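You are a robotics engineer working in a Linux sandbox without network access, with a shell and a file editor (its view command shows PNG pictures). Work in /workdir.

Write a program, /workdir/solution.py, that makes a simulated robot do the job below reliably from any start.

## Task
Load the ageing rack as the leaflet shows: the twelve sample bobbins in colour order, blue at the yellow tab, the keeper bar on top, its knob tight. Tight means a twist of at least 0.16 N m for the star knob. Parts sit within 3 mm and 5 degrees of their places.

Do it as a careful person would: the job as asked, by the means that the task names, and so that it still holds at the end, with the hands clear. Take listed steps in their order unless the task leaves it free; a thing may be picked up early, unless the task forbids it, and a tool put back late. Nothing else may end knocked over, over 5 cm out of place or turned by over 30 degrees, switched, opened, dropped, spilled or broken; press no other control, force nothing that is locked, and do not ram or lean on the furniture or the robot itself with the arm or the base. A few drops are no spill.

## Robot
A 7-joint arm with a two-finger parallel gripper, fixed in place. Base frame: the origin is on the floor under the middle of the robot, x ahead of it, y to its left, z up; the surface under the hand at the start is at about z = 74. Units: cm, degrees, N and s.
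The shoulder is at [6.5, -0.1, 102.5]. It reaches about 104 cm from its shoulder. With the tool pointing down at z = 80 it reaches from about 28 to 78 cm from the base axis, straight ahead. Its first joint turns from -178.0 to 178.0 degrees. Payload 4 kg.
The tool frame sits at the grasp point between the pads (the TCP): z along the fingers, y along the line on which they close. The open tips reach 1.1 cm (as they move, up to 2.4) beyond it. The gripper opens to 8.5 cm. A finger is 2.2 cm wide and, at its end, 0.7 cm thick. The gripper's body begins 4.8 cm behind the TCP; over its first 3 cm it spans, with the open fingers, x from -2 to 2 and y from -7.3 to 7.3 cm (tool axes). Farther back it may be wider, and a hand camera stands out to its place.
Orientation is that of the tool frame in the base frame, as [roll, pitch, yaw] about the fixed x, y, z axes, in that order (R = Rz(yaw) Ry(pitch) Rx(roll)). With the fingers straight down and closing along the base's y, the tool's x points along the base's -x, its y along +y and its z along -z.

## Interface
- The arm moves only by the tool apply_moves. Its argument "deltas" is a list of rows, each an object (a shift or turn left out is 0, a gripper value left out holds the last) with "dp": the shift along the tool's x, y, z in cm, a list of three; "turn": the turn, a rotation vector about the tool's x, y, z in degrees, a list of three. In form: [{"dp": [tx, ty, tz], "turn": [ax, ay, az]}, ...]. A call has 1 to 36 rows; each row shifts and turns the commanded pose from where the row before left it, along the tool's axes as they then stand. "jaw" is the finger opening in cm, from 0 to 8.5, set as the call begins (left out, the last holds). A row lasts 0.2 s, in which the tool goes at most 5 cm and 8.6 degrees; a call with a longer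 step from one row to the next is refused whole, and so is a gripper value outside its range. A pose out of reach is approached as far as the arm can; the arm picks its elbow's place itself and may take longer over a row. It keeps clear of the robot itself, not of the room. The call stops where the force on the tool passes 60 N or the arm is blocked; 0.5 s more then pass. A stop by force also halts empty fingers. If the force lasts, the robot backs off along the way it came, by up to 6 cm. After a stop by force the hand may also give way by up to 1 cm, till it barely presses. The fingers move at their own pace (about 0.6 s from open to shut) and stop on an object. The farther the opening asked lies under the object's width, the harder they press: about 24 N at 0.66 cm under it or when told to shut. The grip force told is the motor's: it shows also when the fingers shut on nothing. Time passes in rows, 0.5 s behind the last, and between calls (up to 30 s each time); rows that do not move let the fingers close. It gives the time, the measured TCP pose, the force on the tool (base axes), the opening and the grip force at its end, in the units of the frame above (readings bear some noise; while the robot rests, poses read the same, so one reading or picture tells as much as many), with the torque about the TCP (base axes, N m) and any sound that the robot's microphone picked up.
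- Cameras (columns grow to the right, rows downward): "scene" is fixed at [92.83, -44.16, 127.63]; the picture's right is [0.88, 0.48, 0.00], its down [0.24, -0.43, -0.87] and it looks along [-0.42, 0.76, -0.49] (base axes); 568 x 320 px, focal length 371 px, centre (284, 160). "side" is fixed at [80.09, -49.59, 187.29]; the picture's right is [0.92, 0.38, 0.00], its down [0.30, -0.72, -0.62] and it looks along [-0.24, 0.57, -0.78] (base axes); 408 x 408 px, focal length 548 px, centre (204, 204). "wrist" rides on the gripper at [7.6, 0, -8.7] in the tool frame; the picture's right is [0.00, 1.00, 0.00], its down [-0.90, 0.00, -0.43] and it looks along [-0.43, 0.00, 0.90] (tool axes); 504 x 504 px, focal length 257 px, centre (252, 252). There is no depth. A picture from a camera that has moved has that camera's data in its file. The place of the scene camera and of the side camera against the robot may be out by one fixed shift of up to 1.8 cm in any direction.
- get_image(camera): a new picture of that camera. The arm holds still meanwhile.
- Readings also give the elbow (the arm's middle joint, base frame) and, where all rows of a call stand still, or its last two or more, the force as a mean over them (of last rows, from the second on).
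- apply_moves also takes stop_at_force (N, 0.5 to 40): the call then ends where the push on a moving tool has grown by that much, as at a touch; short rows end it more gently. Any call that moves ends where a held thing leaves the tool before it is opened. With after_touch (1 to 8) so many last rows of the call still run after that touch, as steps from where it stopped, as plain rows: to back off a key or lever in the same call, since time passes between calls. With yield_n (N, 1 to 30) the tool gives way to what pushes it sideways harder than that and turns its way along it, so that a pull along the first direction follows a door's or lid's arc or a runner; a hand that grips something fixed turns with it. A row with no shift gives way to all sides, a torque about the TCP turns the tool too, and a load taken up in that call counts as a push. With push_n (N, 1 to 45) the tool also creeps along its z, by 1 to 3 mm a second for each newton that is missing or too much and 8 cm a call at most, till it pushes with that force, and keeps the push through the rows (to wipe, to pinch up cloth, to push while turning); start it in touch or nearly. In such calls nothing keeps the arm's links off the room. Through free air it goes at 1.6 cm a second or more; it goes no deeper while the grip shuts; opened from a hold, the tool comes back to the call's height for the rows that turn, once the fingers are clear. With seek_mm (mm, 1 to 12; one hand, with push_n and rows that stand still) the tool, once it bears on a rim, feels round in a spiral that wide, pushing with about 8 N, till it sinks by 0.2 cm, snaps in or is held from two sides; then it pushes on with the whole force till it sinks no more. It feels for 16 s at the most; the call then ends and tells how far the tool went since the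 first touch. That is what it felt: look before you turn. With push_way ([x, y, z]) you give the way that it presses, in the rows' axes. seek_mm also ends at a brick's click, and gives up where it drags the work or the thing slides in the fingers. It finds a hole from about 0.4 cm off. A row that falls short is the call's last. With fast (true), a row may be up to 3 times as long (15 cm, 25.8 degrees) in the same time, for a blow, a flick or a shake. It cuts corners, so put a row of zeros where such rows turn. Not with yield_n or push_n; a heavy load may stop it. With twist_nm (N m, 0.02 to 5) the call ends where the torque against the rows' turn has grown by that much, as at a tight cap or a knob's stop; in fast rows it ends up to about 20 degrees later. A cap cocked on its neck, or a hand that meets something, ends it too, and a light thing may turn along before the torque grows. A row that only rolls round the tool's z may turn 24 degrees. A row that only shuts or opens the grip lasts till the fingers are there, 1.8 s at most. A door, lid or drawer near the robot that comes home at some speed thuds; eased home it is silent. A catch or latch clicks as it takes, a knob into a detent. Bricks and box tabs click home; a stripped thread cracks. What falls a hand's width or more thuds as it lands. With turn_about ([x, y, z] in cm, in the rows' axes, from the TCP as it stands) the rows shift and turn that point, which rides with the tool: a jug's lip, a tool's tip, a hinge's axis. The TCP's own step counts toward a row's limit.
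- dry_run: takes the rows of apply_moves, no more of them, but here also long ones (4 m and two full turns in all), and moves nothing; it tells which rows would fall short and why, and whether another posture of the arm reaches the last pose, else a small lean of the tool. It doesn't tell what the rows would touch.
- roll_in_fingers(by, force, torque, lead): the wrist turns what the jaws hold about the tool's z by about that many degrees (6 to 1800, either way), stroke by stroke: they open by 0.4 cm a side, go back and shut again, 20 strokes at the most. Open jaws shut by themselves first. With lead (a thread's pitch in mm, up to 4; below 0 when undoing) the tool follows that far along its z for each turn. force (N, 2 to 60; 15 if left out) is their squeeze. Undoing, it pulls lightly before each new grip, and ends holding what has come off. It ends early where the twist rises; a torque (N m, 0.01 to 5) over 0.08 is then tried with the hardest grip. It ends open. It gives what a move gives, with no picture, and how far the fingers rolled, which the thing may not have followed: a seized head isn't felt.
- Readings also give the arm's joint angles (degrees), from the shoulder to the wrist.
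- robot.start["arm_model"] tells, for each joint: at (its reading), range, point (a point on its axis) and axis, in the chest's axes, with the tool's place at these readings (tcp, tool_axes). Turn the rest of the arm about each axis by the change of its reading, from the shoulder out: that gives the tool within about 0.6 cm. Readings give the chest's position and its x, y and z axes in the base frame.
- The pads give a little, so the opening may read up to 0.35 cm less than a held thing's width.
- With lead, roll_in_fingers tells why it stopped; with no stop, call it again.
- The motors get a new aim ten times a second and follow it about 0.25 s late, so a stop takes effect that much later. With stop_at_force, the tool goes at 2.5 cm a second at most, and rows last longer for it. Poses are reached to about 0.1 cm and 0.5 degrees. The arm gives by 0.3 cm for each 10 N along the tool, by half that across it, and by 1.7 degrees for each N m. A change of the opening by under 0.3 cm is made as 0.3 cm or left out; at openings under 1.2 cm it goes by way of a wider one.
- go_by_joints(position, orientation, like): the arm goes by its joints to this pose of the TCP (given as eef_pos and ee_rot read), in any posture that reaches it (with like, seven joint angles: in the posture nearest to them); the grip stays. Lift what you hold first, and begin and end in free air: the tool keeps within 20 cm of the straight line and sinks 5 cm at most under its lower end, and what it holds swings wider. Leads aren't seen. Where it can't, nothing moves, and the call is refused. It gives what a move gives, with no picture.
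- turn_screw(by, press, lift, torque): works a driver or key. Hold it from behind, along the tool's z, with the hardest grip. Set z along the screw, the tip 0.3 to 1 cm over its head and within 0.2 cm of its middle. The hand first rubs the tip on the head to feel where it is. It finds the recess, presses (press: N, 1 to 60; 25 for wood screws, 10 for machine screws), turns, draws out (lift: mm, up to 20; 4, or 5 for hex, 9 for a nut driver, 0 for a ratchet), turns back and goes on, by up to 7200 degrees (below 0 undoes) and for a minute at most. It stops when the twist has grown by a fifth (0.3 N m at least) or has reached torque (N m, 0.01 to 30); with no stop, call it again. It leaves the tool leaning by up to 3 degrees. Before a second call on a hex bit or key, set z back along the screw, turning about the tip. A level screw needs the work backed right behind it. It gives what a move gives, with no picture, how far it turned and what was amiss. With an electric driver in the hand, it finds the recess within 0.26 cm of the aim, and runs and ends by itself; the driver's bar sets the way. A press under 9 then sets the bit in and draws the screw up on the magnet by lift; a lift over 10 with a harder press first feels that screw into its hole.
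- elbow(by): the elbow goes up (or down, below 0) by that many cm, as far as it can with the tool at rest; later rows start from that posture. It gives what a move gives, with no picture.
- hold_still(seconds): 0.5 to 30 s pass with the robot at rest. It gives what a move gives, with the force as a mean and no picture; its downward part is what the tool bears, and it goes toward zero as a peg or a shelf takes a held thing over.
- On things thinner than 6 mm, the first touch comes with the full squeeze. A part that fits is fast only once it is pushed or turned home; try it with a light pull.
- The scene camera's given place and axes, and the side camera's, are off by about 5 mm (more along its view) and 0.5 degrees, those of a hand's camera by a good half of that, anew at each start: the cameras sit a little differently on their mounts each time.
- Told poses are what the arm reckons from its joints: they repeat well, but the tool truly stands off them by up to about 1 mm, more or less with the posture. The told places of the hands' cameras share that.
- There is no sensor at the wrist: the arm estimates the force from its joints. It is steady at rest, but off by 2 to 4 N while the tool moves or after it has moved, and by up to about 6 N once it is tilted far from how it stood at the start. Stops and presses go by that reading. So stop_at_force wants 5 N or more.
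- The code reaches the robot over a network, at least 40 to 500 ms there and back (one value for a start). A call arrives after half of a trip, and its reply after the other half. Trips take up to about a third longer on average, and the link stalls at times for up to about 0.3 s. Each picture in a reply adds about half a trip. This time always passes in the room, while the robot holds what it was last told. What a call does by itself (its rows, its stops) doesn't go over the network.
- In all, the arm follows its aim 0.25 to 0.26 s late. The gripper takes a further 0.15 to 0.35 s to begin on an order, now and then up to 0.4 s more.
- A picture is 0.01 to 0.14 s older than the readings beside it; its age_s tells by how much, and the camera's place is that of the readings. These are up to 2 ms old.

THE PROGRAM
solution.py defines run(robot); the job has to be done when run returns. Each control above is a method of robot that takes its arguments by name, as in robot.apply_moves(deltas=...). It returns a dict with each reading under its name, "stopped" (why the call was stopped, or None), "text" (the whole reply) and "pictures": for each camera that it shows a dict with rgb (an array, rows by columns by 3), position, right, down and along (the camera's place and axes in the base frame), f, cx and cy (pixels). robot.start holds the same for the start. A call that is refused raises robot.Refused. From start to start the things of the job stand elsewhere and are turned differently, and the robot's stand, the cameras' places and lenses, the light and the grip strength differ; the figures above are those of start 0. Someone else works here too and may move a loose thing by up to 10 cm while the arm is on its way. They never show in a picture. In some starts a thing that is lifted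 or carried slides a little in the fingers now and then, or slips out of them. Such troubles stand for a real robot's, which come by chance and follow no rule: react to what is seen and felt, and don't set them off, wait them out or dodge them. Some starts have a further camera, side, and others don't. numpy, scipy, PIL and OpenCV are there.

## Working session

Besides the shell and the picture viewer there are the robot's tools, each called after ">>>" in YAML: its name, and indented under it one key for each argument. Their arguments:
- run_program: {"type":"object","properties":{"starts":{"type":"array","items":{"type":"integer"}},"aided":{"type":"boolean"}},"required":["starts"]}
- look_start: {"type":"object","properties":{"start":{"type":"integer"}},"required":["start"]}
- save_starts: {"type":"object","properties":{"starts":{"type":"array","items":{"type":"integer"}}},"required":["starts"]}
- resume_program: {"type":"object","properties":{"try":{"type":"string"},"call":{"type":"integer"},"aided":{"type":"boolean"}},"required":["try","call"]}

Start 0 reads:
clock: 0.0
eef_pos: [13.25, 35.19, 108.44]
ee_rot: [180.0, 0.0, -180.0]
contact_force: [0.0, 0.0, 0.0]
moment: [0.0, 0.01, 0.0]
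gripper_width: 8.5
grip_force: 0.0
joint angles: [76.7, 6.7, -1.7, 92.2, 0.2, 81.1, 101.7]
elbow: [7.69, 4.71, 144.3]
chest position: [0.0, -0.0, 102.47]
chest axes: [[1.0, 0.0, 0.0], [0.0, 1.0, 0.0], [0.0, 0.0, 1.0]]
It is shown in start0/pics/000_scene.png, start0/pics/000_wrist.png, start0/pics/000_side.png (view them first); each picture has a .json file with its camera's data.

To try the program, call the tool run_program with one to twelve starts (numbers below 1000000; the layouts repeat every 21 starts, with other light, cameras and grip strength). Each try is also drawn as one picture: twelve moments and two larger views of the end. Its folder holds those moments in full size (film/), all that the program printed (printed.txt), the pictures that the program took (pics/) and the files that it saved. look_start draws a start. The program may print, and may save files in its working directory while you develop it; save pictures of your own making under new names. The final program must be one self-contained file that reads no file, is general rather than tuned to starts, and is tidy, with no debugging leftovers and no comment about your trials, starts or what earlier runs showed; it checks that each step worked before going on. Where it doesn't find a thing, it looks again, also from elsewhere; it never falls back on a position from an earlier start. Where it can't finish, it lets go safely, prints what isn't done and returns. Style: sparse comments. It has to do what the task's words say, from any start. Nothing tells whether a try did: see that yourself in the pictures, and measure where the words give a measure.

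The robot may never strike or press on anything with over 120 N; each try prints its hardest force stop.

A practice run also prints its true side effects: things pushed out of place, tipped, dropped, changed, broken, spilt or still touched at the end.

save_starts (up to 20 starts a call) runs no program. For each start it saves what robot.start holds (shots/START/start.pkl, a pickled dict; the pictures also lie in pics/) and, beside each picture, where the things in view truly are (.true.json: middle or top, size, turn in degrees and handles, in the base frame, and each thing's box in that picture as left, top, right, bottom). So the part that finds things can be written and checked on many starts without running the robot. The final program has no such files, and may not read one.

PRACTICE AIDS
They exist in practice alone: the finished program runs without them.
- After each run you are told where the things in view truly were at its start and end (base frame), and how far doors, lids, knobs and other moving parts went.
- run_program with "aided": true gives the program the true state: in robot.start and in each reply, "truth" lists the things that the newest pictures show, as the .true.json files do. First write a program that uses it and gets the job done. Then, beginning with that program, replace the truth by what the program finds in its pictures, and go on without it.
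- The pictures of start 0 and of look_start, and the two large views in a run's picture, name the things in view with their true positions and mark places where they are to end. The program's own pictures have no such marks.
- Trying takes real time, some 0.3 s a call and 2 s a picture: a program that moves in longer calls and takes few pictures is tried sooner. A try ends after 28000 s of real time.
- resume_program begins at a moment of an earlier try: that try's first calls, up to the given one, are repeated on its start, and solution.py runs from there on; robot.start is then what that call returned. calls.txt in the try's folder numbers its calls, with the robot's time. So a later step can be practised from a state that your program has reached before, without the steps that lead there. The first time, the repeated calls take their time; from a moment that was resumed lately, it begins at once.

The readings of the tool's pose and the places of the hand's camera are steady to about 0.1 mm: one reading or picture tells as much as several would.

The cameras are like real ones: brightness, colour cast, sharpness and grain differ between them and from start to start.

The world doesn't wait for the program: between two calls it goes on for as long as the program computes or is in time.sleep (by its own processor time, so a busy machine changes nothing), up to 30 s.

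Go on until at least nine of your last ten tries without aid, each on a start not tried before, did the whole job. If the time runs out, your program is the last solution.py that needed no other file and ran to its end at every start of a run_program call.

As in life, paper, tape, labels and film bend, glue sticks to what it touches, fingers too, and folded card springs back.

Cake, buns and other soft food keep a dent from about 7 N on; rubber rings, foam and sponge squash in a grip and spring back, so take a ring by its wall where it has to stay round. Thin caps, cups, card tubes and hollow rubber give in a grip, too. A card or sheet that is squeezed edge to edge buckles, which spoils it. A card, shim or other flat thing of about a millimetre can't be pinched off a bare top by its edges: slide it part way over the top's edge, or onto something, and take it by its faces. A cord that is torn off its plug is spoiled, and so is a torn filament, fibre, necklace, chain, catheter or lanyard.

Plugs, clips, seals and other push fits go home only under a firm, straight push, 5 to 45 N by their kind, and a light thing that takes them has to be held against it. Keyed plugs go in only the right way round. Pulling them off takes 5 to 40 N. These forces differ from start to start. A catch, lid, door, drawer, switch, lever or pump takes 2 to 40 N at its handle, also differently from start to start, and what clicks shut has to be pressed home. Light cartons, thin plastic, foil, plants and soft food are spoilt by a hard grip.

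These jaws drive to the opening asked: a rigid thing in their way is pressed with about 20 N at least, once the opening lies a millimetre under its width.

```bash
cd /workdir; ls -laR . | head -50; for f in start0/pics/*.json; do echo $f; cat $f; echo; done; nproc; free -g; python3 -V
```

```text
.:
total 16
drwxr-xr-x  4 agent agent 4096 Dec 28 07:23 .
drwxr-xr-x 22 root  root  4096 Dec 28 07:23 ..
drwxr-xr-x  2 agent agent 4096 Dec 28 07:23 pics
drwxr-xr-x  3 agent agent 4096 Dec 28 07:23 start0

./pics:
total 8
drwxr-xr-x 2 agent agent 4096 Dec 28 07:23 .
drwxr-xr-x 4 agent agent 4096 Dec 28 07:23 ..

./start0:
total 12
drwxr-xr-x 3 agent agent 4096 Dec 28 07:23 .
drwxr-xr-x 4 agent agent 4096 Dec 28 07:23 ..
drwxr-xr-x 2 agent agent 4096 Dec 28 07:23 pics

./start0/pics:
total 924
drwxr-xr-x 2 agent agent   4096 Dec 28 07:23 .
drwxr-xr-x 3 agent agent   4096 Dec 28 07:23 ..
-rw-r--r-- 1 agent agent    196 Jan  1  1970 000_scene.json
-rw-r--r-- 1 agent agent 311975 Jan  1  1970 000_scene.png
-rw-r--r-- 1 agent agent    195 Jan  1  1970 000_side.json
-rw-r--r-- 1 agent agent 275932 Jan  1  1970 000_side.png
-rw-r--r-- 1 agent agent    193 Jan  1  1970 000_wrist.json
-rw-r--r-- 1 agent agent 330318 Jan  1  1970 000_wrist.png
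start0/pics/000_scene.json
{"position": [92.83, -44.16, 127.63], "right": [0.8782, 0.4784, 0.0], "down": [0.2356, -0.4324, -0.8703], "along": [-0.4164, 0.7643, -0.4925], "f": 370.9, "cx": 284.0, "cy": 160.0, "age_s": 0.046}
start0/pics/000_side.json
{"position": [80.09, -49.59, 187.29], "right": [0.9242, 0.382, 0.0], "down": [0.2991, -0.7237, -0.6219], "along": [-0.2375, 0.5747, -0.7831], "f": 548.5, "cx": 204.0, "cy": 204.0, "age_s": 0.051}
start0/pics/000_wrist.json
{"position": [5.67, 35.22, 116.98], "right": [0.0002, 1.0, -0.0018], "down": [0.9026, 0.0006, 0.4304], "along": [0.4304, -0.0017, -0.9026], "f": 256.7, "cx": 252.0, "cy": 252.0, "age_s": 0.031}
2
               total        used        free      shared  buff/cache   available
Mem:               3           0           3           0           0           3
Swap:              0           0           0
Python 3.13.15
```

View /workdir/start0/pics/000_scene.png

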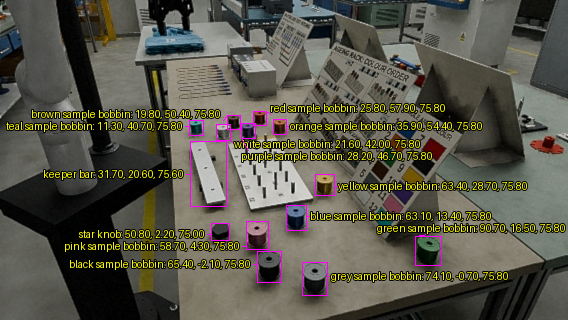

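View /workdir/start0/pics/000_wrist.png

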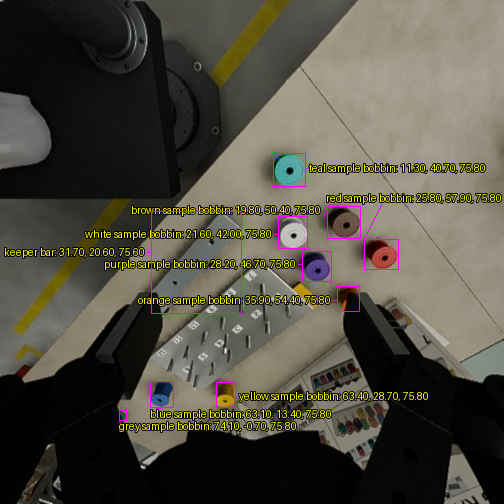

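View /workdir/start0/pics/000_side.png

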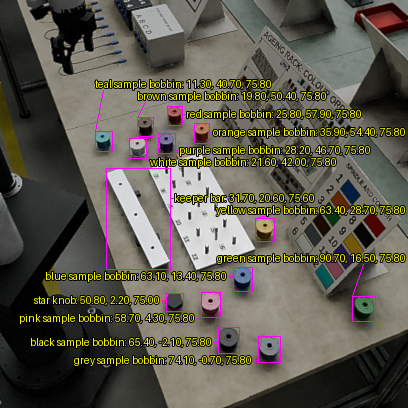

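>>> save_starts:
  starts: [0,1,2,3,4,5,6,7,8,9,10,11,12,13,14,15,16,17,18,19]

```text
shots/0: start.pkl, pics/000_scene.true.json, pics/000_wrist.true.json, pics/000_side.true.json
shots/1: start.pkl, pics/000_scene.true.json, pics/000_wrist.true.json, pics/000_side.true.json
shots/2: start.pkl, pics/000_scene.true.json, pics/000_wrist.true.json, pics/000_side.true.json
shots/3: start.pkl, pics/000_scene.true.json, pics/000_wrist.true.json, pics/000_side.true.json
shots/4: start.pkl, pics/000_scene.true.json, pics/000_wrist.true.json, pics/000_side.true.json
shots/5: start.pkl, pics/000_scene.true.json, pics/000_wrist.true.json, pics/000_side.true.json
shots/6: start.pkl, pics/000_scene.true.json, pics/000_wrist.true.json, pics/000_side.true.json
shots/7: start.pkl, pics/000_scene.true.json, pics/000_wrist.true.json, pics/000_side.true.json
shots/8: start.pkl, pics/000_scene.true.json, pics/000_wrist.true.json, pics/000_side.true.json
shots/9: start.pkl, pics/000_scene.true.json, pics/000_wrist.true.json, pics/000_side.true.json
shots/10: start.pkl, pics/000_scene.true.json, pics/000_wrist.true.json, pics/000_side.true.json
shots/11: start.pkl, pics/000_scene.true.json, pics/000_wrist.true.json, pics/000_side.true.json
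shots/12: start.pkl, pics/000_scene.true.json, pics/000_wrist.true.json, pics/000_side.true.json
shots/13: start.pkl, pics/000_scene.true.json, pics/000_wrist.true.json, pics/000_side.true.json
shots/14: start.pkl, pics/000_scene.true.json, pics/000_wrist.true.json, pics/000_side.true.json
shots/15: start.pkl, pics/000_scene.true.json, pics/000_wrist.true.json, pics/000_side.true.json
shots/16: start.pkl, pics/000_scene.true.json, pics/000_wrist.true.json, pics/000_side.true.json
shots/17: start.pkl, pics/000_scene.true.json, pics/000_wrist.true.json, pics/000_side.true.json
shots/18: start.pkl, pics/000_scene.true.json, pics/000_wrist.true.json, pics/000_side.true.json
shots/19: start.pkl, pics/000_scene.true.json, pics/000_wrist.true.json, pics/000_side.true.json
```

>>> look_start:
  start: 1

```text
clock: 0.0
eef_pos: [45.66, 29.52, 103.48]
ee_rot: [179.9, 0.0, 180.0]
contact_force: [0.0, -0.1, -0.2]
moment: [0.01, 0.01, -0.01]
gripper_width: 8.52
grip_force: 0.1
joint angles: [29.4, 26.8, -11.7, 74.3, 5.3, 79.4, 139.2]
elbow: [22.72, 8.79, 140.1]
chest position: [0.0, -0.0, 102.48]
chest axes: [[1.0, 0.0002, 0.0], [-0.0002, 1.0, 0.0], [0.0, 0.0, 1.0]]
pictures: runs/002_start1/pics/000_scene.png, runs/002_start1/pics/000_wrist.png, runs/002_start1/pics/000_side.png
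```

```bash
cd /workdir; ls shots/0/pics; cat shots/0/pics/000_scene.true.json; echo; cat shots/0/pics/000_wrist.true.json | head -c 1500; python3 -c "
import pickle
d=pickle.load(open('shots/0/start.pkl','rb'))
for k,v in d.items():
    if k=='pictures':
        for c,p in v.items(): print(c,{a:(b if a!='rgb' else b.shape) for a,b in p.items()})
    else: print(k,':',v)
"; pip list 2>/dev/null
```

```text
000_scene.json
000_scene.png
000_scene.true.json
000_side.json
000_side.png
000_side.true.json
000_wrist.json
000_wrist.png
000_wrist.true.json
{"time_s": 0.0, "things": [{"name": "blue sample bobbin", "centre": [63.1, 13.4, 75.8], "size": [4.4, 4.4, 3.6], "yaw": -117.0, "tilt": 0, "foot_top_z": [74.0, 77.6], "box": [286, 205, 306, 230]}, {"name": "orange sample bobbin", "centre": [35.9, 54.4, 75.8], "size": [4.4, 4.4, 3.6], "yaw": -37.0, "tilt": 0, "foot_top_z": [74.0, 77.6], "box": [273, 119, 286, 134]}, {"name": "green sample bobbin", "centre": [90.7, 16.5, 75.8], "size": [4.4, 4.4, 3.6], "yaw": 71.0, "tilt": 0, "foot_top_z": [74.0, 77.6], "box": [415, 236, 441, 265]}, {"name": "brown sample bobbin", "centre": [19.8, 50.4, 75.8], "size": [4.4, 4.4, 3.6], "yaw": -78.0, "tilt": 0, "foot_top_z": [74.0, 77.6], "box": [227, 115, 240, 129]}, {"name": "grey sample bobbin", "centre": [74.1, -0.7, 75.8], "size": [4.4, 4.4, 3.6], "yaw": 88.0, "tilt": 0, "foot_top_z": [74.0, 77.6], "box": [302, 262, 327, 295]}, {"name": "white sample bobbin", "centre": [21.6, 42.0, 75.8], "size": [4.4, 4.4, 3.6], "yaw": -149.0, "tilt": 0, "foot_top_z": [74.0, 77.6], "box": [216, 124, 230, 140]}, {"name": "red sample bobbin", "centre": [25.8, 57.9, 75.8], "size": [4.4, 4.4, 3.6], "yaw": 151.0, "tilt": 0, "foot_top_z": [74.0, 77.6], "box": [253, 111, 266, 125]}, {"name": "black sample bobbin",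 "centre": [65.4, -2.1, 75.8], "size": [4.4, 4.4, 3.6], "yaw": -136.0, "tilt": 0, "foot_top_z": [74.0, 77.6], "box": [257, 251, 281, 282]}, {"name": "yellow sample bobbin", "centre": [63.4, 28.7, 75.8], "size": [4.4, 4.4, 3.6], "yaw": -42.0, "tilt": 0, "foot_top_z": [74.0, 77.6], "box": [315, 174, 334, 195]}, {"name": "purple sample bobbin", "centre": [28.2, 46.7, 75.8], "size": [4.4, 4.4, 3.6], "yaw": -111.0, "tilt": 0, "foot_top_z": [74.0, 77.6], "box": [241, 123, 255, 138]}, {"name": "pink sample bobbin", "centre": [58.7, 4.3, 75.8], "size": [4.4, 4.4, 3.6], "yaw": -51.0, "tilt": 0, "foot_top_z": [74.0, 77.6], "box": [246, 221, 268, 249]}, {"name": "teal sample bobbin", "centre": [11.3, 40.7, 75.8], "size": [4.4, 4.4, 3.6], "yaw": 153.0, "tilt": 0, "foot_top_z": [74.0, 77.6], "box": [189, 120, 203, 135]}, {"name": "keeper bar", "centre": [31.7, 20.6, 75.6], "size": [33.0, 4.4, 0.8], "yaw": -42.0, "tilt": 0, "foot_top_z": [75.2, 76.0], "box": [190, 141, 226, 206]}, {"name": "star knob", "centre": [50.8, 2.2, 75.0], "size": [3.9, 3.9, 2.0], "yaw": -50.0, "tilt": 0, "foot_top_z": [74.0, 76.0], "box": [211, 223, 229, 240]}]}
{"time_s": 0.0, "things": [{"name": "blue sample bobbin", "centre": [63.1, 13.4, 75.8], "size": [4.4, 4.4, 3.6], "yaw": -117.0, "tilt": 0, "foot_top_z": [74.0, 77.6], "box": [150, 381, 173, 407]}, {"name": "orange sample bobbin", "centre": [35.9, 54.4, 75.8], "size": [4.4, 4.4, 3.6], "yaw": -37.0, "tilt": 0, "foot_top_z": [74.0, 77.6], "box": [337, 286, 359, 311]}, {"name": "green sample bobbin", "centre": [90.7, 16.5, 75.8], "size": [4.4, 4.4, 3.6], "yaw": 71.0, "tilt": 0, "foot_top_z": [74.0, 77.6]}, {"name": "brown sample bobbin", "centre": [19.8, 50.4, 75.8], "size": [4.4, 4.4, 3.6], "yaw": -78.0, "tilt": 0, "foot_top_z": [74.0, 77.6], "box": [327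, 206, 360, 238]}, {"name": "grey sample bobbin", "centre": [74.1, -0.7, 75.8], "size": [4.4, 4.4, 3.6], "yaw": 88.0, "tilt": 0, "foot_top_z": [74.0, 77.6], "box": [119, 410, 126, 420]}, {"name": "white sample bobbin", "centre": [21.6, 42.0, 75.8], "size": [4.4, 4.4, 3.6], "yaw": -149.0, "tilt": 0, "foot_top_z": [74.0, 77.6], "box": [278, 216, 307, 248]}, {"name": "red sample bobbin", "centre": [25.8, 57.9, 75.8], "size": [4.4, 4.4, 3.6], "yaw": 151.0, "tilt": 0, "foot_top_z": [74.0, 77.6], "box": [364, 239, 398, 269]}, {"name": "black sample bobbin", "centre": [65.4, -2.1, 75.8], "size": [4.4, 4.4, 3.6], "yaw": -136.0, "tilt": 0, "foot_top_z": [74.0, 77.6]}, {"name": "yellow sample bobbin", "centre": [63.4, 28.7, 75.8], "size": [4.4, 4.4, 3.6], "yaw": -42.0, "tilt": 0, "foot_top_z": [74.0, 77.6], "box": [216, 382, 235, 407]}, {"stopped : None
text : clock: 0.0
eef_pos: [13.25, 35.19, 108.44]
ee_rot: [180.0, 0.0, -180.0]
contact_force: [0.0, 0.0, 0.0]
moment: [0.0, 0.01, 0.0]
gripper_width: 8.5
grip_force: 0.0
joint angles: [76.7, 6.7, -1.7, 92.2, 0.2, 81.1, 101.7]
elbow: [7.69, 4.71, 144.3]
chest position: [0.0, -0.0, 102.47]
chest axes: [[1.0, 0.0, 0.0], [0.0, 1.0, 0.0], [0.0, 0.0, 1.0]]
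clock : 0.0
eef_pos : [13.25, 35.19, 108.44]
ee_rot : [180.0, 0.0, -180.0]
contact_force : [0.0, 0.0, 0.0]
moment : [0.0, 0.01, 0.0]
gripper_width : 8.5
grip_force : 0.0
joint angles : [76.7, 6.7, -1.7, 92.2, 0.2, 81.1, 101.7]
elbow : [7.69, 4.71, 144.3]
chest position : [0.0, -0.0, 102.47]
chest axes : [[1.0, 0.0, 0.0], [0.0, 1.0, 0.0], [0.0, 0.0, 1.0]]
scene {'position': array([ 92.83, -44.16, 127.63]), 'right': array([0.8782, 0.4784, 0.    ]), 'down': array([ 0.2356, -0.4324, -0.8703]), 'along': array([-0.4164,  0.7643, -0.4925]), 'f': 370.9, 'cx': 284.0, 'cy': 160.0, 'age_s': 0.046, 'rgb': (320, 568, 3)}
wrist {'position': array([  5.67,  35.22, 116.98]), 'right': array([ 2.0e-04,  1.0e+00, -1.8e-03]), 'down': array([9.026e-01, 6.000e-04, 4.304e-01]), 'along': array([ 0.4304, -0.0017, -0.9026]), 'f': 256.7, 'cx': 252.0, 'cy': 252.0, 'age_s': 0.031, 'rgb': (504, 504, 3)}
side {'position': array([ 80.09, -49.59, 187.29]), 'right': array([0.9242, 0.382 , 0.    ]), 'down': array([ 0.2991, -0.7237, -0.6219]), 'along': array([-0.2375,  0.5747, -0.7831]), 'f': 548.5, 'cx': 204.0, 'cy': 204.0, 'age_s': 0.051, 'rgb': (408, 408, 3)}
arm_model : {'at': [76.67, 6.73, -1.67, 92.2, 0.18, 81.09, 101.68], 'range': [[-175.0, 175.0], [-126.0, 126.0], [-175.0, 175.0], [2.0, 145.0], [-175.0, 175.0], [-117.0, 117.0], [-175.0, 175.0]], 'point': [[6.0, 0.0, -12.84], [6.52, -0.12, 0.0], [7.71, 2.13, 20.89], [7.66, 4.65, 41.79], [11.19, 24.95, 38.56], [13.28, 35.2, 36.91], [13.26, 35.2, 20.17]], 'axis': [[0.0, 0.0, 1.0], [-0.9731, 0.2306, 0.0], [-0.027, -0.114, -0.9931], [-0.9793, 0.2023, 0.0034], [-0.1993, -0.9676, 0.1552], [-0.9794, 0.2018, 0.0003], [0.0003, 0.0003, 1.0]], 'slides': [False, False, False, False, False, False, False], 'tcp': [13.25, 35.2, 5.96], 'tool_axes': [[-1.0, -0.0006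, 0.0003], [-0.0006, 1.0, -0.0003], [-0.0003, -0.0003, -1.0]]}
```

View /workdir/runs/002_start1/pics/000_wrist.png

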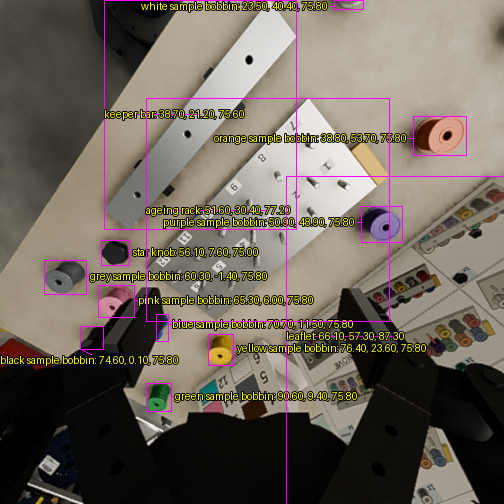

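View /workdir/runs/002_start1/pics/000_scene.png

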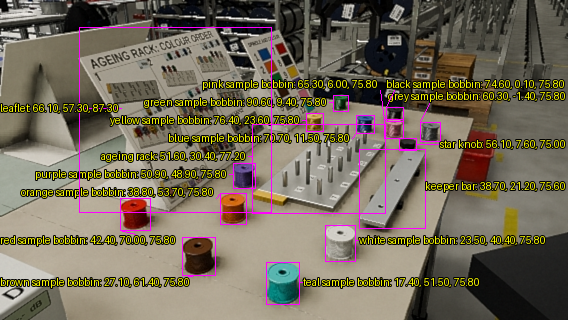

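```bash
cd /workdir; mkdir -p v; cat > tools_view.py <<'E'
import sys,cv2,numpy as np
def sheet(files,out,cols,scale=1.0):
    ims=[cv2.imread(f) for f in files]
    ims=[cv2.resize(i,None,fx=scale,fy=scale,interpolation=cv2.INTER_CUBIC if scale>1 else cv2.INTER_AREA) for i in ims]
    h=max(i.shape[0] for i in ims);w=max(i.shape[1] for i in ims)
    rows=(len(ims)+cols-1)//cols
    S=np.zeros((rows*h,cols*w,3),np.uint8)
    for k,i in enumerate(ims):
        S[k//cols*h:k//cols*h+i.shape[0],k%cols*w:k%cols*w+i.shape[1]]=i
    cv2.imwrite(out,S)
if __name__=='__main__':
    sheet(sys.argv[4:],sys.argv[1],int(sys.argv[2]),float(sys.argv[3]))
E
python3 tools_view.py v/a.png 3 1 $(for i in 0 1 2 3 4 5 6 7 8 9 10 11; do echo shots/$i/pics/000_scene.png; done)
python3 - <<'E'
import json,pickle,glob
for s in range(20):
    T={}
    for f in glob.glob(f'shots/{s}/pics/*.true.json'):
        for t in json.load(open(f))['things']: T[t['name']]=t
    d=pickle.load(open(f'shots/{s}/start.pkl','rb'))
    print(s,d['eef_pos'],d['ee_rot'],d['chest position'],list(d['pictures']),d['pictures']['scene']['position'],d['pictures']['wrist']['f'])
    print('   ',{k.split()[0]:(t['centre'][:2]) for k,t in T.items() if 'bobbin' in k})
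    print('   ',{k:(t['centre'],t['size'],t['yaw']) for k,t in T.items() if 'bobbin' not in k})
    if s==1:
        for k,t in T.items():
            if 'bobbin' not in k: print(t)
E
```

```text
0 [13.25, 35.19, 108.44] [180.0, 0.0, -180.0] [0.0, -0.0, 102.47] ['scene', 'wrist', 'side'] [ 92.83 -44.16 127.63] 256.7
    {'blue': [63.1, 13.4], 'orange': [35.9, 54.4], 'green': [90.7, 16.5], 'brown': [19.8, 50.4], 'grey': [74.1, -0.7], 'white': [21.6, 42.0], 'red': [25.8, 57.9], 'black': [65.4, -2.1], 'yellow': [63.4, 28.7], 'purple': [28.2, 46.7], 'pink': [58.7, 4.3], 'teal': [11.3, 40.7]}
    {'keeper bar': ([31.7, 20.6, 75.6], [33.0, 4.4, 0.8], -42.0), 'star knob': ([50.8, 2.2, 75.0], [3.9, 3.9, 2.0], -50.0)}
1 [45.66, 29.52, 103.48] [179.9, 0.0, 180.0] [0.0, -0.0, 102.48] ['scene', 'wrist', 'side'] [-28.24  64.09 115.6 ] 256.7
    {'blue': [70.7, 11.5], 'orange': [38.8, 53.7], 'green': [90.6, 9.4], 'brown': [27.1, 61.4], 'grey': [60.3, -1.4], 'white': [23.5, 40.4], 'red': [42.4, 70.0], 'black': [74.6, 0.1], 'yellow': [76.4, 23.6], 'purple': [50.9, 48.9], 'pink': [65.3, 6.0], 'teal': [17.4, 51.5]}
    {'keeper bar': ([38.7, 21.2, 75.6], [33.0, 4.4, 0.8], -45.0), 'star knob': ([56.1, 7.6, 75.0], [3.9, 3.9, 2.0], -151.0), 'ageing rack': ([51.6, 30.4, 77.2], [37.0, 15.6, 6.4], -45.0), 'leaflet': ([66.1, 57.3, 87.3], [42.0, 19.3, 26.5], -42.0)}
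{'name': 'keeper bar', 'centre': [38.7, 21.2, 75.6], 'size': [33.0, 4.4, 0.8], 'yaw': -45.0, 'tilt': 0, 'foot_top_z': [75.2, 76.0], 'box': [359, 149, 425, 228]}
{'name': 'star knob', 'centre': [56.1, 7.6, 75.0], 'size': [3.9, 3.9, 2.0], 'yaw': -151.0, 'tilt': 0, 'foot_top_z': [74.0, 76.0], 'box': [399, 138, 416, 150]}
{'name': 'ageing rack', 'centre': [51.6, 30.4, 77.2], 'size': [37.0, 15.6, 6.4], 'yaw': -45.0, 'tilt': 0, 'foot_top_z': [74.0, 80.4], 'box': [252, 124, 385, 213]}
{'name': 'leaflet', 'centre': [66.1, 57.3, 87.3], 'size': [42.0, 19.3, 26.5], 'yaw': -42.0, 'tilt': 0, 'foot_top_z': [74.0, 100.5], 'box': [79, 27, 271, 212]}
2 [24.12, 37.38, 105.85] [180.0, 0.0, -180.0] [-0.01, 0.0, 102.47] ['scene', 'wrist', 'side'] [ 58.63 -43.76 127.54] 256.7
    {'blue': [69.5, 17.3], 'orange': [35.5, 66.1], 'green': [78.7, 21.5], 'brown': [17.9, 67.4], 'grey': [65.9, 2.5], 'white': [19.1, 53.0], 'red': [25.9, 69.1], 'black': [75.9, 11.9], 'yellow': [73.0, 26.6], 'purple': [29.2, 59.8], 'pink': [59.0, 14.7], 'teal': [11.6, 58.0]}
    {'keeper bar': ([35.9, 30.8, 75.6], [33.0, 4.4, 0.8], -44.0), 'star knob': ([54.6, 7.1, 75.0], [3.9, 3.9, 2.0], 19.0), 'ageing rack': ([48.1, 41.0, 77.2], [37.0, 15.6, 6.4], -45.0)}
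3 [33.79, 31.19, 107.33] [179.9, 0.0, 180.0] [0.0, 0.01, 102.46] ['scene', 'wrist', 'side'] [-38.62  51.71 112.14] 256.7
    {'blue': [72.6, 7.2], 'orange': [39.0, 51.6], 'green': [83.2, 12.1], 'brown': [27.3, 54.6], 'grey': [68.9, 14.9], 'white': [21.8, 35.7], 'red': [26.3, 64.4], 'black': [76.5, -4.2], 'yellow': [76.1, 19.5], 'purple': [28.5, 43.5], 'pink': [62.2, 7.5], 'teal': [19.4, 48.2]}
    {'keeper bar': ([39.1, 21.5, 75.6], [33.0, 4.4, 0.8], -49.0), 'star knob': ([53.9, 1.7, 75.0], [3.9, 3.9, 2.0], -113.0), 'ageing rack': ([51.6, 30.4, 77.2], [37.0, 15.6, 6.4], -45.0)}
4 [23.97, 35.09, 101.33] [180.0, 0.0, 180.0] [0.0, 0.0, 102.48] ['scene', 'wrist', 'side'] [ 94.01 -44.99 121.27] 256.7
    {'blue': [65.5, 8.2], 'orange': [35.0, 57.3], 'green': [85.3, 7.9], 'brown': [21.9, 57.6], 'grey': [67.9, -9.8], 'white': [25.1, 36.9], 'red': [24.3, 69.2], 'black': [75.8, 3.4], 'yellow': [75.7, 21.6], 'purple': [30.6, 42.6], 'pink': [58.2, -3.2], 'teal': [16.1, 45.7]}
    {'keeper bar': ([39.6, 20.3, 75.6], [33.0, 4.4, 0.8], -42.0), 'star knob': ([53.6, 4.0, 75.0], [3.9, 3.9, 2.0], -96.0), 'ageing rack': ([51.6, 30.4, 77.2], [37.0, 15.6, 6.4], -45.0)}
5 [43.81, 11.97, 100.67] [179.9, 0.0, -180.0] [0.0, 0.01, 102.48] ['scene', 'wrist', 'side'] [ 84.06 -50.31 111.31] 256.7
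    {'blue': [57.2, 8.3], 'orange': [38.4, 56.4], 'green': [82.4, 11.4], 'brown': [20.3, 54.7], 'grey': [54.2, -0.1], 'white': [29.5, 41.5], 'red': [32.2, 64.1], 'black': [66.7, -2.2], 'yellow': [75.6, 21.2], 'purple': [28.1, 51.9], 'pink': [67.8, 8.2], 'teal': [13.0, 50.7]}
    {'keeper bar': ([39.2, 20.9, 75.6], [33.0, 4.4, 0.8], -45.0), 'star knob': ([46.4, 3.7, 75.0], [3.9, 3.9, 2.0], -43.0), 'ageing rack': ([51.6, 30.4, 77.2], [37.0, 15.6, 6.4], -45.0)}
6 [26.33, 35.18, 106.03] [-180.0, 0.0, 180.0] [0.01, -0.0, 102.48] ['scene', 'wrist', 'side'] [-29.31  65.48 128.73] 256.7
    {'blue': [68.6, 17.9], 'orange': [38.8, 59.6], 'green': [83.4, 18.0], 'brown': [21.9, 62.7], 'grey': [67.3, 0.7], 'white': [25.4, 47.5], 'red': [35.8, 74.0], 'black': [73.5, 5.8], 'yellow': [73.8, 24.9], 'purple': [32.5, 53.3], 'pink': [61.1, 9.3], 'teal': [16.6, 56.3]}
    {'keeper bar': ([38.8, 28.4, 75.6], [33.0, 4.4, 0.8], -42.0), 'star knob': ([50.0, 7.8, 75.0], [3.9, 3.9, 2.0], -93.0), 'ageing rack': ([51.6, 37.5, 77.2], [37.0, 15.6, 6.4], -45.0)}
7 [14.81, 43.53, 105.4] [-180.0, 0.0, 180.0] [0.01, 0.02, 102.48] ['scene', 'wrist', 'side'] [-34.91  32.62 126.73] 256.7
    {'blue': [66.2, 14.5], 'orange': [39.1, 62.4], 'green': [79.1, 8.5], 'brown': [25.7, 61.6], 'grey': [65.0, -2.6], 'white': [26.3, 46.7], 'red': [32.5, 67.0], 'black': [69.8, 6.5], 'yellow': [76.9, 17.6], 'purple': [35.5, 54.0], 'pink': [59.5, 9.7], 'teal': [9.5, 50.1]}
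    {'keeper bar': ([36.2, 24.7, 75.6], [33.0, 4.4, 0.8], -46.0), 'star knob': ([55.8, 2.1, 75.0], [3.9, 3.9, 2.0], -167.0)}
8 [52.48, -0.69, 97.77] [-180.0, 0.0, 180.0] [0.02, -0.0, 102.48] ['scene', 'wrist', 'side'] [ 45.13 -61.56 128.54] 256.7
    {'blue': [68.7, 12.8], 'orange': [37.7, 50.5], 'green': [81.7, 7.8], 'brown': [22.1, 49.6], 'grey': [63.0, -7.9], 'white': [16.1, 31.0], 'red': [12.4, 52.9], 'black': [73.6, 4.2], 'yellow': [75.9, 17.1], 'purple': [21.4, 38.2], 'pink': [66.5, 1.6], 'teal': [11.0, 39.2]}
    {'keeper bar': ([36.1, 17.8, 75.6], [33.0, 4.4, 0.8], -47.0), 'star knob': ([51.4, 1.3, 75.0], [3.9, 3.9, 2.0], 156.0), 'ageing rack': ([48.1, 26.9, 77.2], [37.0, 15.6, 6.4], -45.0), 'colour card': ([84.8, 26.8, 85.5], [20.0, 17.3, 23.1], -45.0)}
9 [45.8, -4.32, 105.21] [179.8, -0.1, -180.0] [-0.0, -0.01, 102.48] ['scene', 'wrist', 'side'] [-55.39  75.4  131.25] 256.7
    {'blue': [75.7, 4.2], 'orange': [47.0, 46.1], 'green': [87.1, 3.2], 'brown': [24.8, 36.2], 'grey': [76.9, -11.5], 'white': [28.9, 27.1], 'red': [34.0, 46.4], 'black': [79.6, -1.5], 'yellow': [80.9, 12.3], 'purple': [40.5, 42.2], 'pink': [70.0, -0.6], 'teal': [33.2, 55.9]}
    {'keeper bar': ([46.3, 13.8, 75.6], [33.0, 4.4, 0.8], -45.0), 'star knob': ([61.1, -5.7, 75.0], [3.9, 3.9, 2.0], -148.0), 'ageing rack': ([58.7, 23.3, 77.2], [37.0, 15.6, 6.4], -45.0)}
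10 [39.94, 20.71, 108.3] [179.9, 0.0, -180.0] [-0.0, 0.02, 102.48] ['scene', 'wrist', 'side'] [-43.64  66.97 107.3 ] 256.7
    {'blue': [61.6, 10.6], 'orange': [33.1, 55.3], 'green': [86.6, 12.6], 'brown': [19.3, 51.8], 'grey': [63.6, -0.6], 'white': [14.8, 42.6], 'red': [26.4, 71.9], 'black': [74.4, 18.5], 'yellow': [62.5, 30.2], 'purple': [24.4, 44.0], 'pink': [52.0, 0.6], 'teal': [8.2, 54.5]}
    {'keeper bar': ([32.2, 20.9, 75.6], [33.0, 4.4, 0.8], -45.0), 'star knob': ([46.0, 4.9, 75.0], [3.9, 3.9, 2.0], 21.0), 'ageing rack': ([44.5, 30.4, 77.2], [37.0, 15.6, 6.4], -45.0)}
11 [54.28, 2.51, 98.17] [-180.0, 0.1, 180.0] [-0.0, -0.01, 102.49] ['scene', 'wrist', 'side'] [-39.02  49.51 110.81] 256.7
    {'blue': [71.0, 7.7], 'orange': [43.5, 55.2], 'green': [79.2, 11.7], 'brown': [25.6, 51.2], 'grey': [70.3, -5.0], 'white': [20.6, 32.9], 'red': [24.7, 61.9], 'black': [89.2, 8.4], 'yellow': [76.6, 20.0], 'purple': [30.6, 42.3], 'pink': [66.0, 1.8], 'teal': [17.3, 47.5]}
    {'keeper bar': ([40.1, 20.9, 75.6], [33.0, 4.4, 0.8], -45.0), 'star knob': ([55.4, 4.5, 75.0], [3.9, 3.9, 2.0], -144.0), 'ageing rack': ([51.6, 30.4, 77.2], [37.0, 15.6, 6.4], -45.0)}
12 [41.6, 16.78, 98.01] [-180.0, 0.0, 180.0] [0.01, 0.02, 102.5] ['scene', 'wrist', 'side'] [-30.15  65.93 119.2 ] 256.7
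    {'blue': [71.6, 10.5], 'orange': [42.3, 46.6], 'green': [87.1, 7.6], 'brown': [21.2, 52.6], 'grey': [73.8, -6.4], 'white': [23.8, 35.6], 'red': [32.2, 64.3], 'black': [79.7, 3.4], 'yellow': [78.8, 13.6], 'purple': [33.8, 43.0], 'pink': [69.9, 1.1], 'teal': [18.8, 43.4]}
    {'keeper bar': ([43.1, 16.9, 75.6], [33.0, 4.4, 0.8], -41.0), 'star knob': ([56.2, 0.6, 75.0], [3.9, 3.9, 2.0], -146.0), 'ageing rack': ([55.1, 26.9, 77.2], [37.0, 15.6, 6.4], -45.0), 'leaflet': ([64.2, 52.2, 87.3], [42.0, 19.3, 26.5], -47.0)}
13 [11.0, 44.6, 102.48] [179.9, 0.1, -179.9] [0.0, 0.01, 102.48] ['scene', 'wrist', 'side'] [-26.41  69.75 105.68] 256.7
    {'blue': [72.9, 4.1], 'orange': [44.9, 44.8], 'green': [84.2, 0.5], 'brown': [22.5, 47.5], 'grey': [73.3, -14.3], 'white': [29.7, 27.8], 'red': [31.1, 53.2], 'black': [91.2, -3.7], 'yellow': [79.9, 10.6], 'purple': [34.3, 39.3], 'pink': [69.1, -6.3], 'teal': [22.1, 32.6]}
    {'keeper bar': ([46.3, 13.8, 75.6], [33.0, 4.4, 0.8], -45.0), 'star knob': ([64.8, -0.2, 75.0], [3.9, 3.9, 2.0], 128.0), 'green cord plug': ([11.7, 68.8, 74.4], [0.9, 0.8, 4.9], -45.0)}
14 [44.51, -3.69, 103.63] [179.9, 0.0, 179.8] [-0.01, -0.0, 102.48] ['scene', 'wrist', 'side'] [ 52.56 -64.52 114.12] 256.7
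    {'blue': [72.8, 6.2], 'orange': [41.4, 51.2], 'green': [88.0, 8.4], 'brown': [26.2, 42.3], 'grey': [76.1, -3.3], 'white': [24.6, 32.4], 'red': [33.8, 59.1], 'black': [68.9, -7.5], 'yellow': [75.2, 25.0], 'purple': [36.6, 43.7], 'pink': [65.1, -1.3], 'teal': [18.5, 51.4]}
    {'keeper bar': ([42.8, 17.3, 75.6], [33.0, 4.4, 0.8], -45.0), 'star knob': ([60.3, 4.1, 75.0], [3.9, 3.9, 2.0], -106.0), 'ageing rack': ([55.1, 26.9, 77.2], [37.0, 15.6, 6.4], -45.0)}
15 [44.59, 31.04, 104.03] [180.0, 0.0, -180.0] [0.0, 0.01, 102.48] ['scene', 'wrist', 'side'] [-40.44  47.94 115.71] 256.7
    {'blue': [66.8, 14.7], 'orange': [36.6, 64.1], 'green': [84.1, 13.4], 'brown': [20.1, 55.8], 'grey': [69.9, -4.0], 'white': [21.8, 42.9], 'red': [26.0, 67.1], 'black': [78.1, 4.4], 'yellow': [72.0, 22.3], 'purple': [44.8, 54.3], 'pink': [58.0, 10.5], 'teal': [29.6, 52.5]}
    {'keeper bar': ([35.7, 24.4, 75.6], [33.0, 4.4, 0.8], -45.0), 'star knob': ([65.1, 6.9, 75.0], [3.9, 3.9, 2.0], 131.0), 'ageing rack': ([48.1, 34.0, 77.2], [37.0, 15.6, 6.4], -45.0), 'leaflet': ([64.5, 59.9, 87.3], [42.0, 19.3, 26.5], -46.0)}
16 [36.01, 28.62, 106.14] [180.0, 0.0, 180.0] [-0.0, 0.01, 102.47] ['scene', 'wrist', 'side'] [ 90.81 -50.23 105.  ] 256.7
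    {'blue': [64.1, 8.9], 'orange': [34.3, 49.8], 'green': [75.1, 3.4], 'brown': [18.8, 56.3], 'grey': [63.1, -10.6], 'white': [18.1, 29.7], 'red': [29.4, 60.0], 'black': [69.4, -5.4], 'yellow': [69.0, 13.3], 'purple': [21.8, 43.2], 'pink': [61.5, -0.5], 'teal': [11.9, 42.5]}
    {'keeper bar': ([35.7, 17.3, 75.6], [33.0, 4.4, 0.8], -45.0), 'star knob': ([48.9, 1.1, 75.0], [3.9, 3.9, 2.0], -153.0), 'ageing rack': ([48.1, 26.9, 77.2], [37.0, 15.6, 6.4], -45.0), 'leaflet': ([60.8, 54.3, 87.3], [42.0, 19.3, 26.5], -44.0)}
17 [33.52, 34.49, 104.48] [179.9, 0.1, -179.9] [-0.01, -0.0, 102.48] ['scene', 'wrist', 'side'] [-34.39  51.66 128.86] 256.7
    {'blue': [66.3, 14.8], 'orange': [37.9, 62.2], 'green': [74.5, 33.0], 'brown': [22.0, 67.0], 'grey': [70.3, -2.3], 'white': [23.6, 46.5], 'red': [38.2, 74.9], 'black': [76.7, 13.5], 'yellow': [70.0, 22.4], 'purple': [32.8, 57.4], 'pink': [67.7, 7.2], 'teal': [14.9, 49.7]}
    {'keeper bar': ([39.2, 27.9, 75.6], [33.0, 4.4, 0.8], -45.0), 'star knob': ([55.9, 11.5, 75.0], [3.9, 3.9, 2.0], 129.0), 'ageing rack': ([51.6, 37.5, 77.2], [37.0, 15.6, 6.4], -45.0), 'leaflet': ([62.2, 60.4, 87.3], [42.0, 19.3, 26.5], -40.0)}
18 [32.8, 26.84, 107.52] [180.0, -0.1, 180.0] [-0.01, -0.0, 102.49] ['scene', 'wrist', 'side'] [ 51.84 -61.13 120.87] 256.7
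    {'blue': [65.8, 11.9], 'orange': [35.2, 55.9], 'green': [91.3, 11.9], 'brown': [27.7, 52.7], 'grey': [70.0, -5.0], 'white': [24.2, 39.7], 'red': [35.6, 71.7], 'black': [79.8, 4.6], 'yellow': [72.6, 7.8], 'purple': [33.8, 45.0], 'pink': [61.7, 5.9], 'teal': [11.8, 47.9]}
    {'keeper bar': ([39.2, 20.9, 75.6], [33.0, 4.4, 0.8], -45.0), 'star knob': ([54.5, 3.0, 75.0], [3.9, 3.9, 2.0], -31.0), 'ageing rack': ([51.6, 30.4, 77.2], [37.0, 15.6, 6.4], -45.0)}
19 [45.75, 4.95, 102.35] [179.9, 0.1, 180.0] [-0.0, 0.0, 102.48] ['scene', 'wrist', 'side'] [-16.51  72.88 117.87] 256.7
    {'blue': [71.4, 3.3], 'orange': [52.0, 40.6], 'green': [90.1, -2.4], 'brown': [31.4, 42.4], 'grey': [71.0, -20.0], 'white': [25.0, 27.6], 'red': [39.8, 55.1], 'black': [78.6, -10.4], 'yellow': [77.9, -0.2], 'purple': [44.6, 44.8], 'pink': [66.9, -8.0], 'teal': [25.2, 49.0]}
    {'keeper bar': ([42.8, 10.3, 75.6], [33.0, 4.4, 0.8], -45.0), 'star knob': ([59.9, -3.2, 75.0], [3.9, 3.9, 2.0], -125.0), 'ageing rack': ([55.2, 19.8, 77.2], [37.0, 15.6, 6.4], -45.0)}
```

View /workdir/v/a.png

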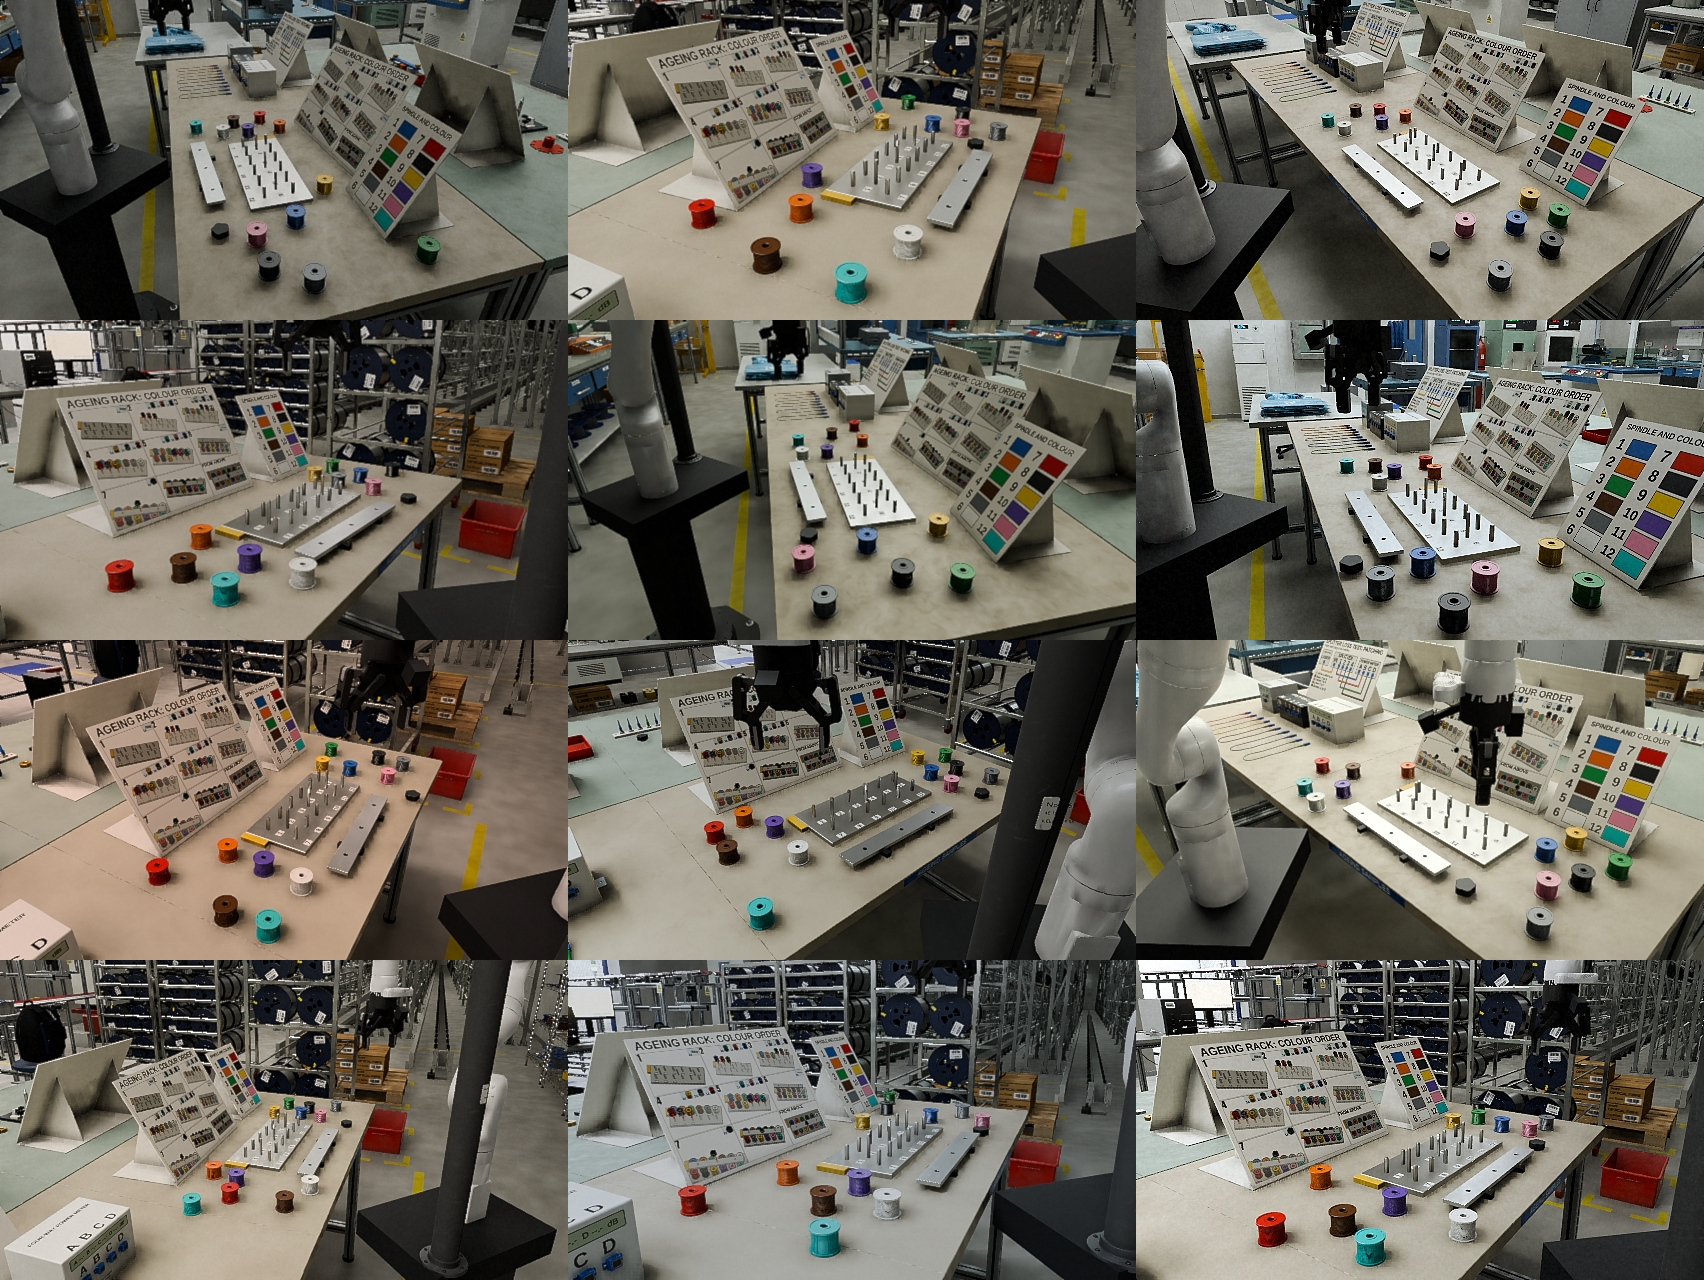

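```bash
cd /workdir; cat > solution.py <<'E'
import numpy as np, json
from scipy.spatial.transform import Rotation as Rot

def pose(r):
    return np.array(r['eef_pos'],float), Rot.from_euler('xyz',r['ee_rot'],degrees=True).as_matrix()
def orient(head,tilt=0):
    R=Rot.from_euler('z',head,degrees=True).as_matrix()@np.diag([-1.,1,-1])
    return R@Rot.from_euler('y',-tilt,degrees=True).as_matrix()
class A:
    def __init__(s,robot): s.r=robot; s.last=robot.start
    def go(s,p,R,jaw=None,**kw):
        p0,R0=pose(s.last); p=np.array(p,float)
        rv=Rot.from_matrix(R0.T@R).as_rotvec(degrees=True)
        n=int(max(1,np.ceil(np.linalg.norm(p-p0)/4),np.ceil(np.linalg.norm(rv)/8)))
        rows=[];Rc=R0
        for i in range(n):
            rows.append({'dp':list(map(float,Rc.T@(p-p0)/n)),'turn':list(map(float,rv/n))})
            Rc=Rc@Rot.from_rotvec(rv/n,degrees=True).as_matrix()
        if jaw is not None: kw['jaw']=jaw
        s.last=s.r.apply_moves(deltas=rows,**kw)
        print('goal',p.round(2),s.last['eef_pos'],s.last['ee_rot'],s.last['joint angles'],s.last['stopped'],list(s.last.get('pictures',{})))
        return s.last
def run(robot):
    a=A(robot)
    print(json.dumps(robot.start.get('truth')))
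    u=np.array([1,-1,0])/2**.5; v=np.array([1,1,0])/2**.5; z=np.array([0,0,1.])
    C=np.array([51.6,30.4,74])
    L=np.array([66.1,57.3,87.3])
    r=a.go(C+z*32,orient(45))
    print(r['text']); print(r.keys())
    def cam_at(pc,R): return pc-R@np.array([7.6,0,-8.7])
    R=orient(48,30)
    for du,d,h in [(0,30,20),(-12,24,20),(12,24,20),(12,26,11),(-12,26,11)]:
        a.go(cam_at(L+u*du-v*d+z*h,R),R,jaw=8.5)
        robot.get_image(camera='wrist')
    R=orient(45,0)
    a.go(C+z*25,R)
    for du,dv,h in [(0,0,22),(-10,0,12),(0,0,12),(10,0,12),(0,-15,12),(20,-13,10)]:
        a.go(C+u*du+v*dv+z*h,R)
        r=robot.get_image(camera='wrist')
    print(r['text']); print(r.keys())
E
```

```text
(no output)
```

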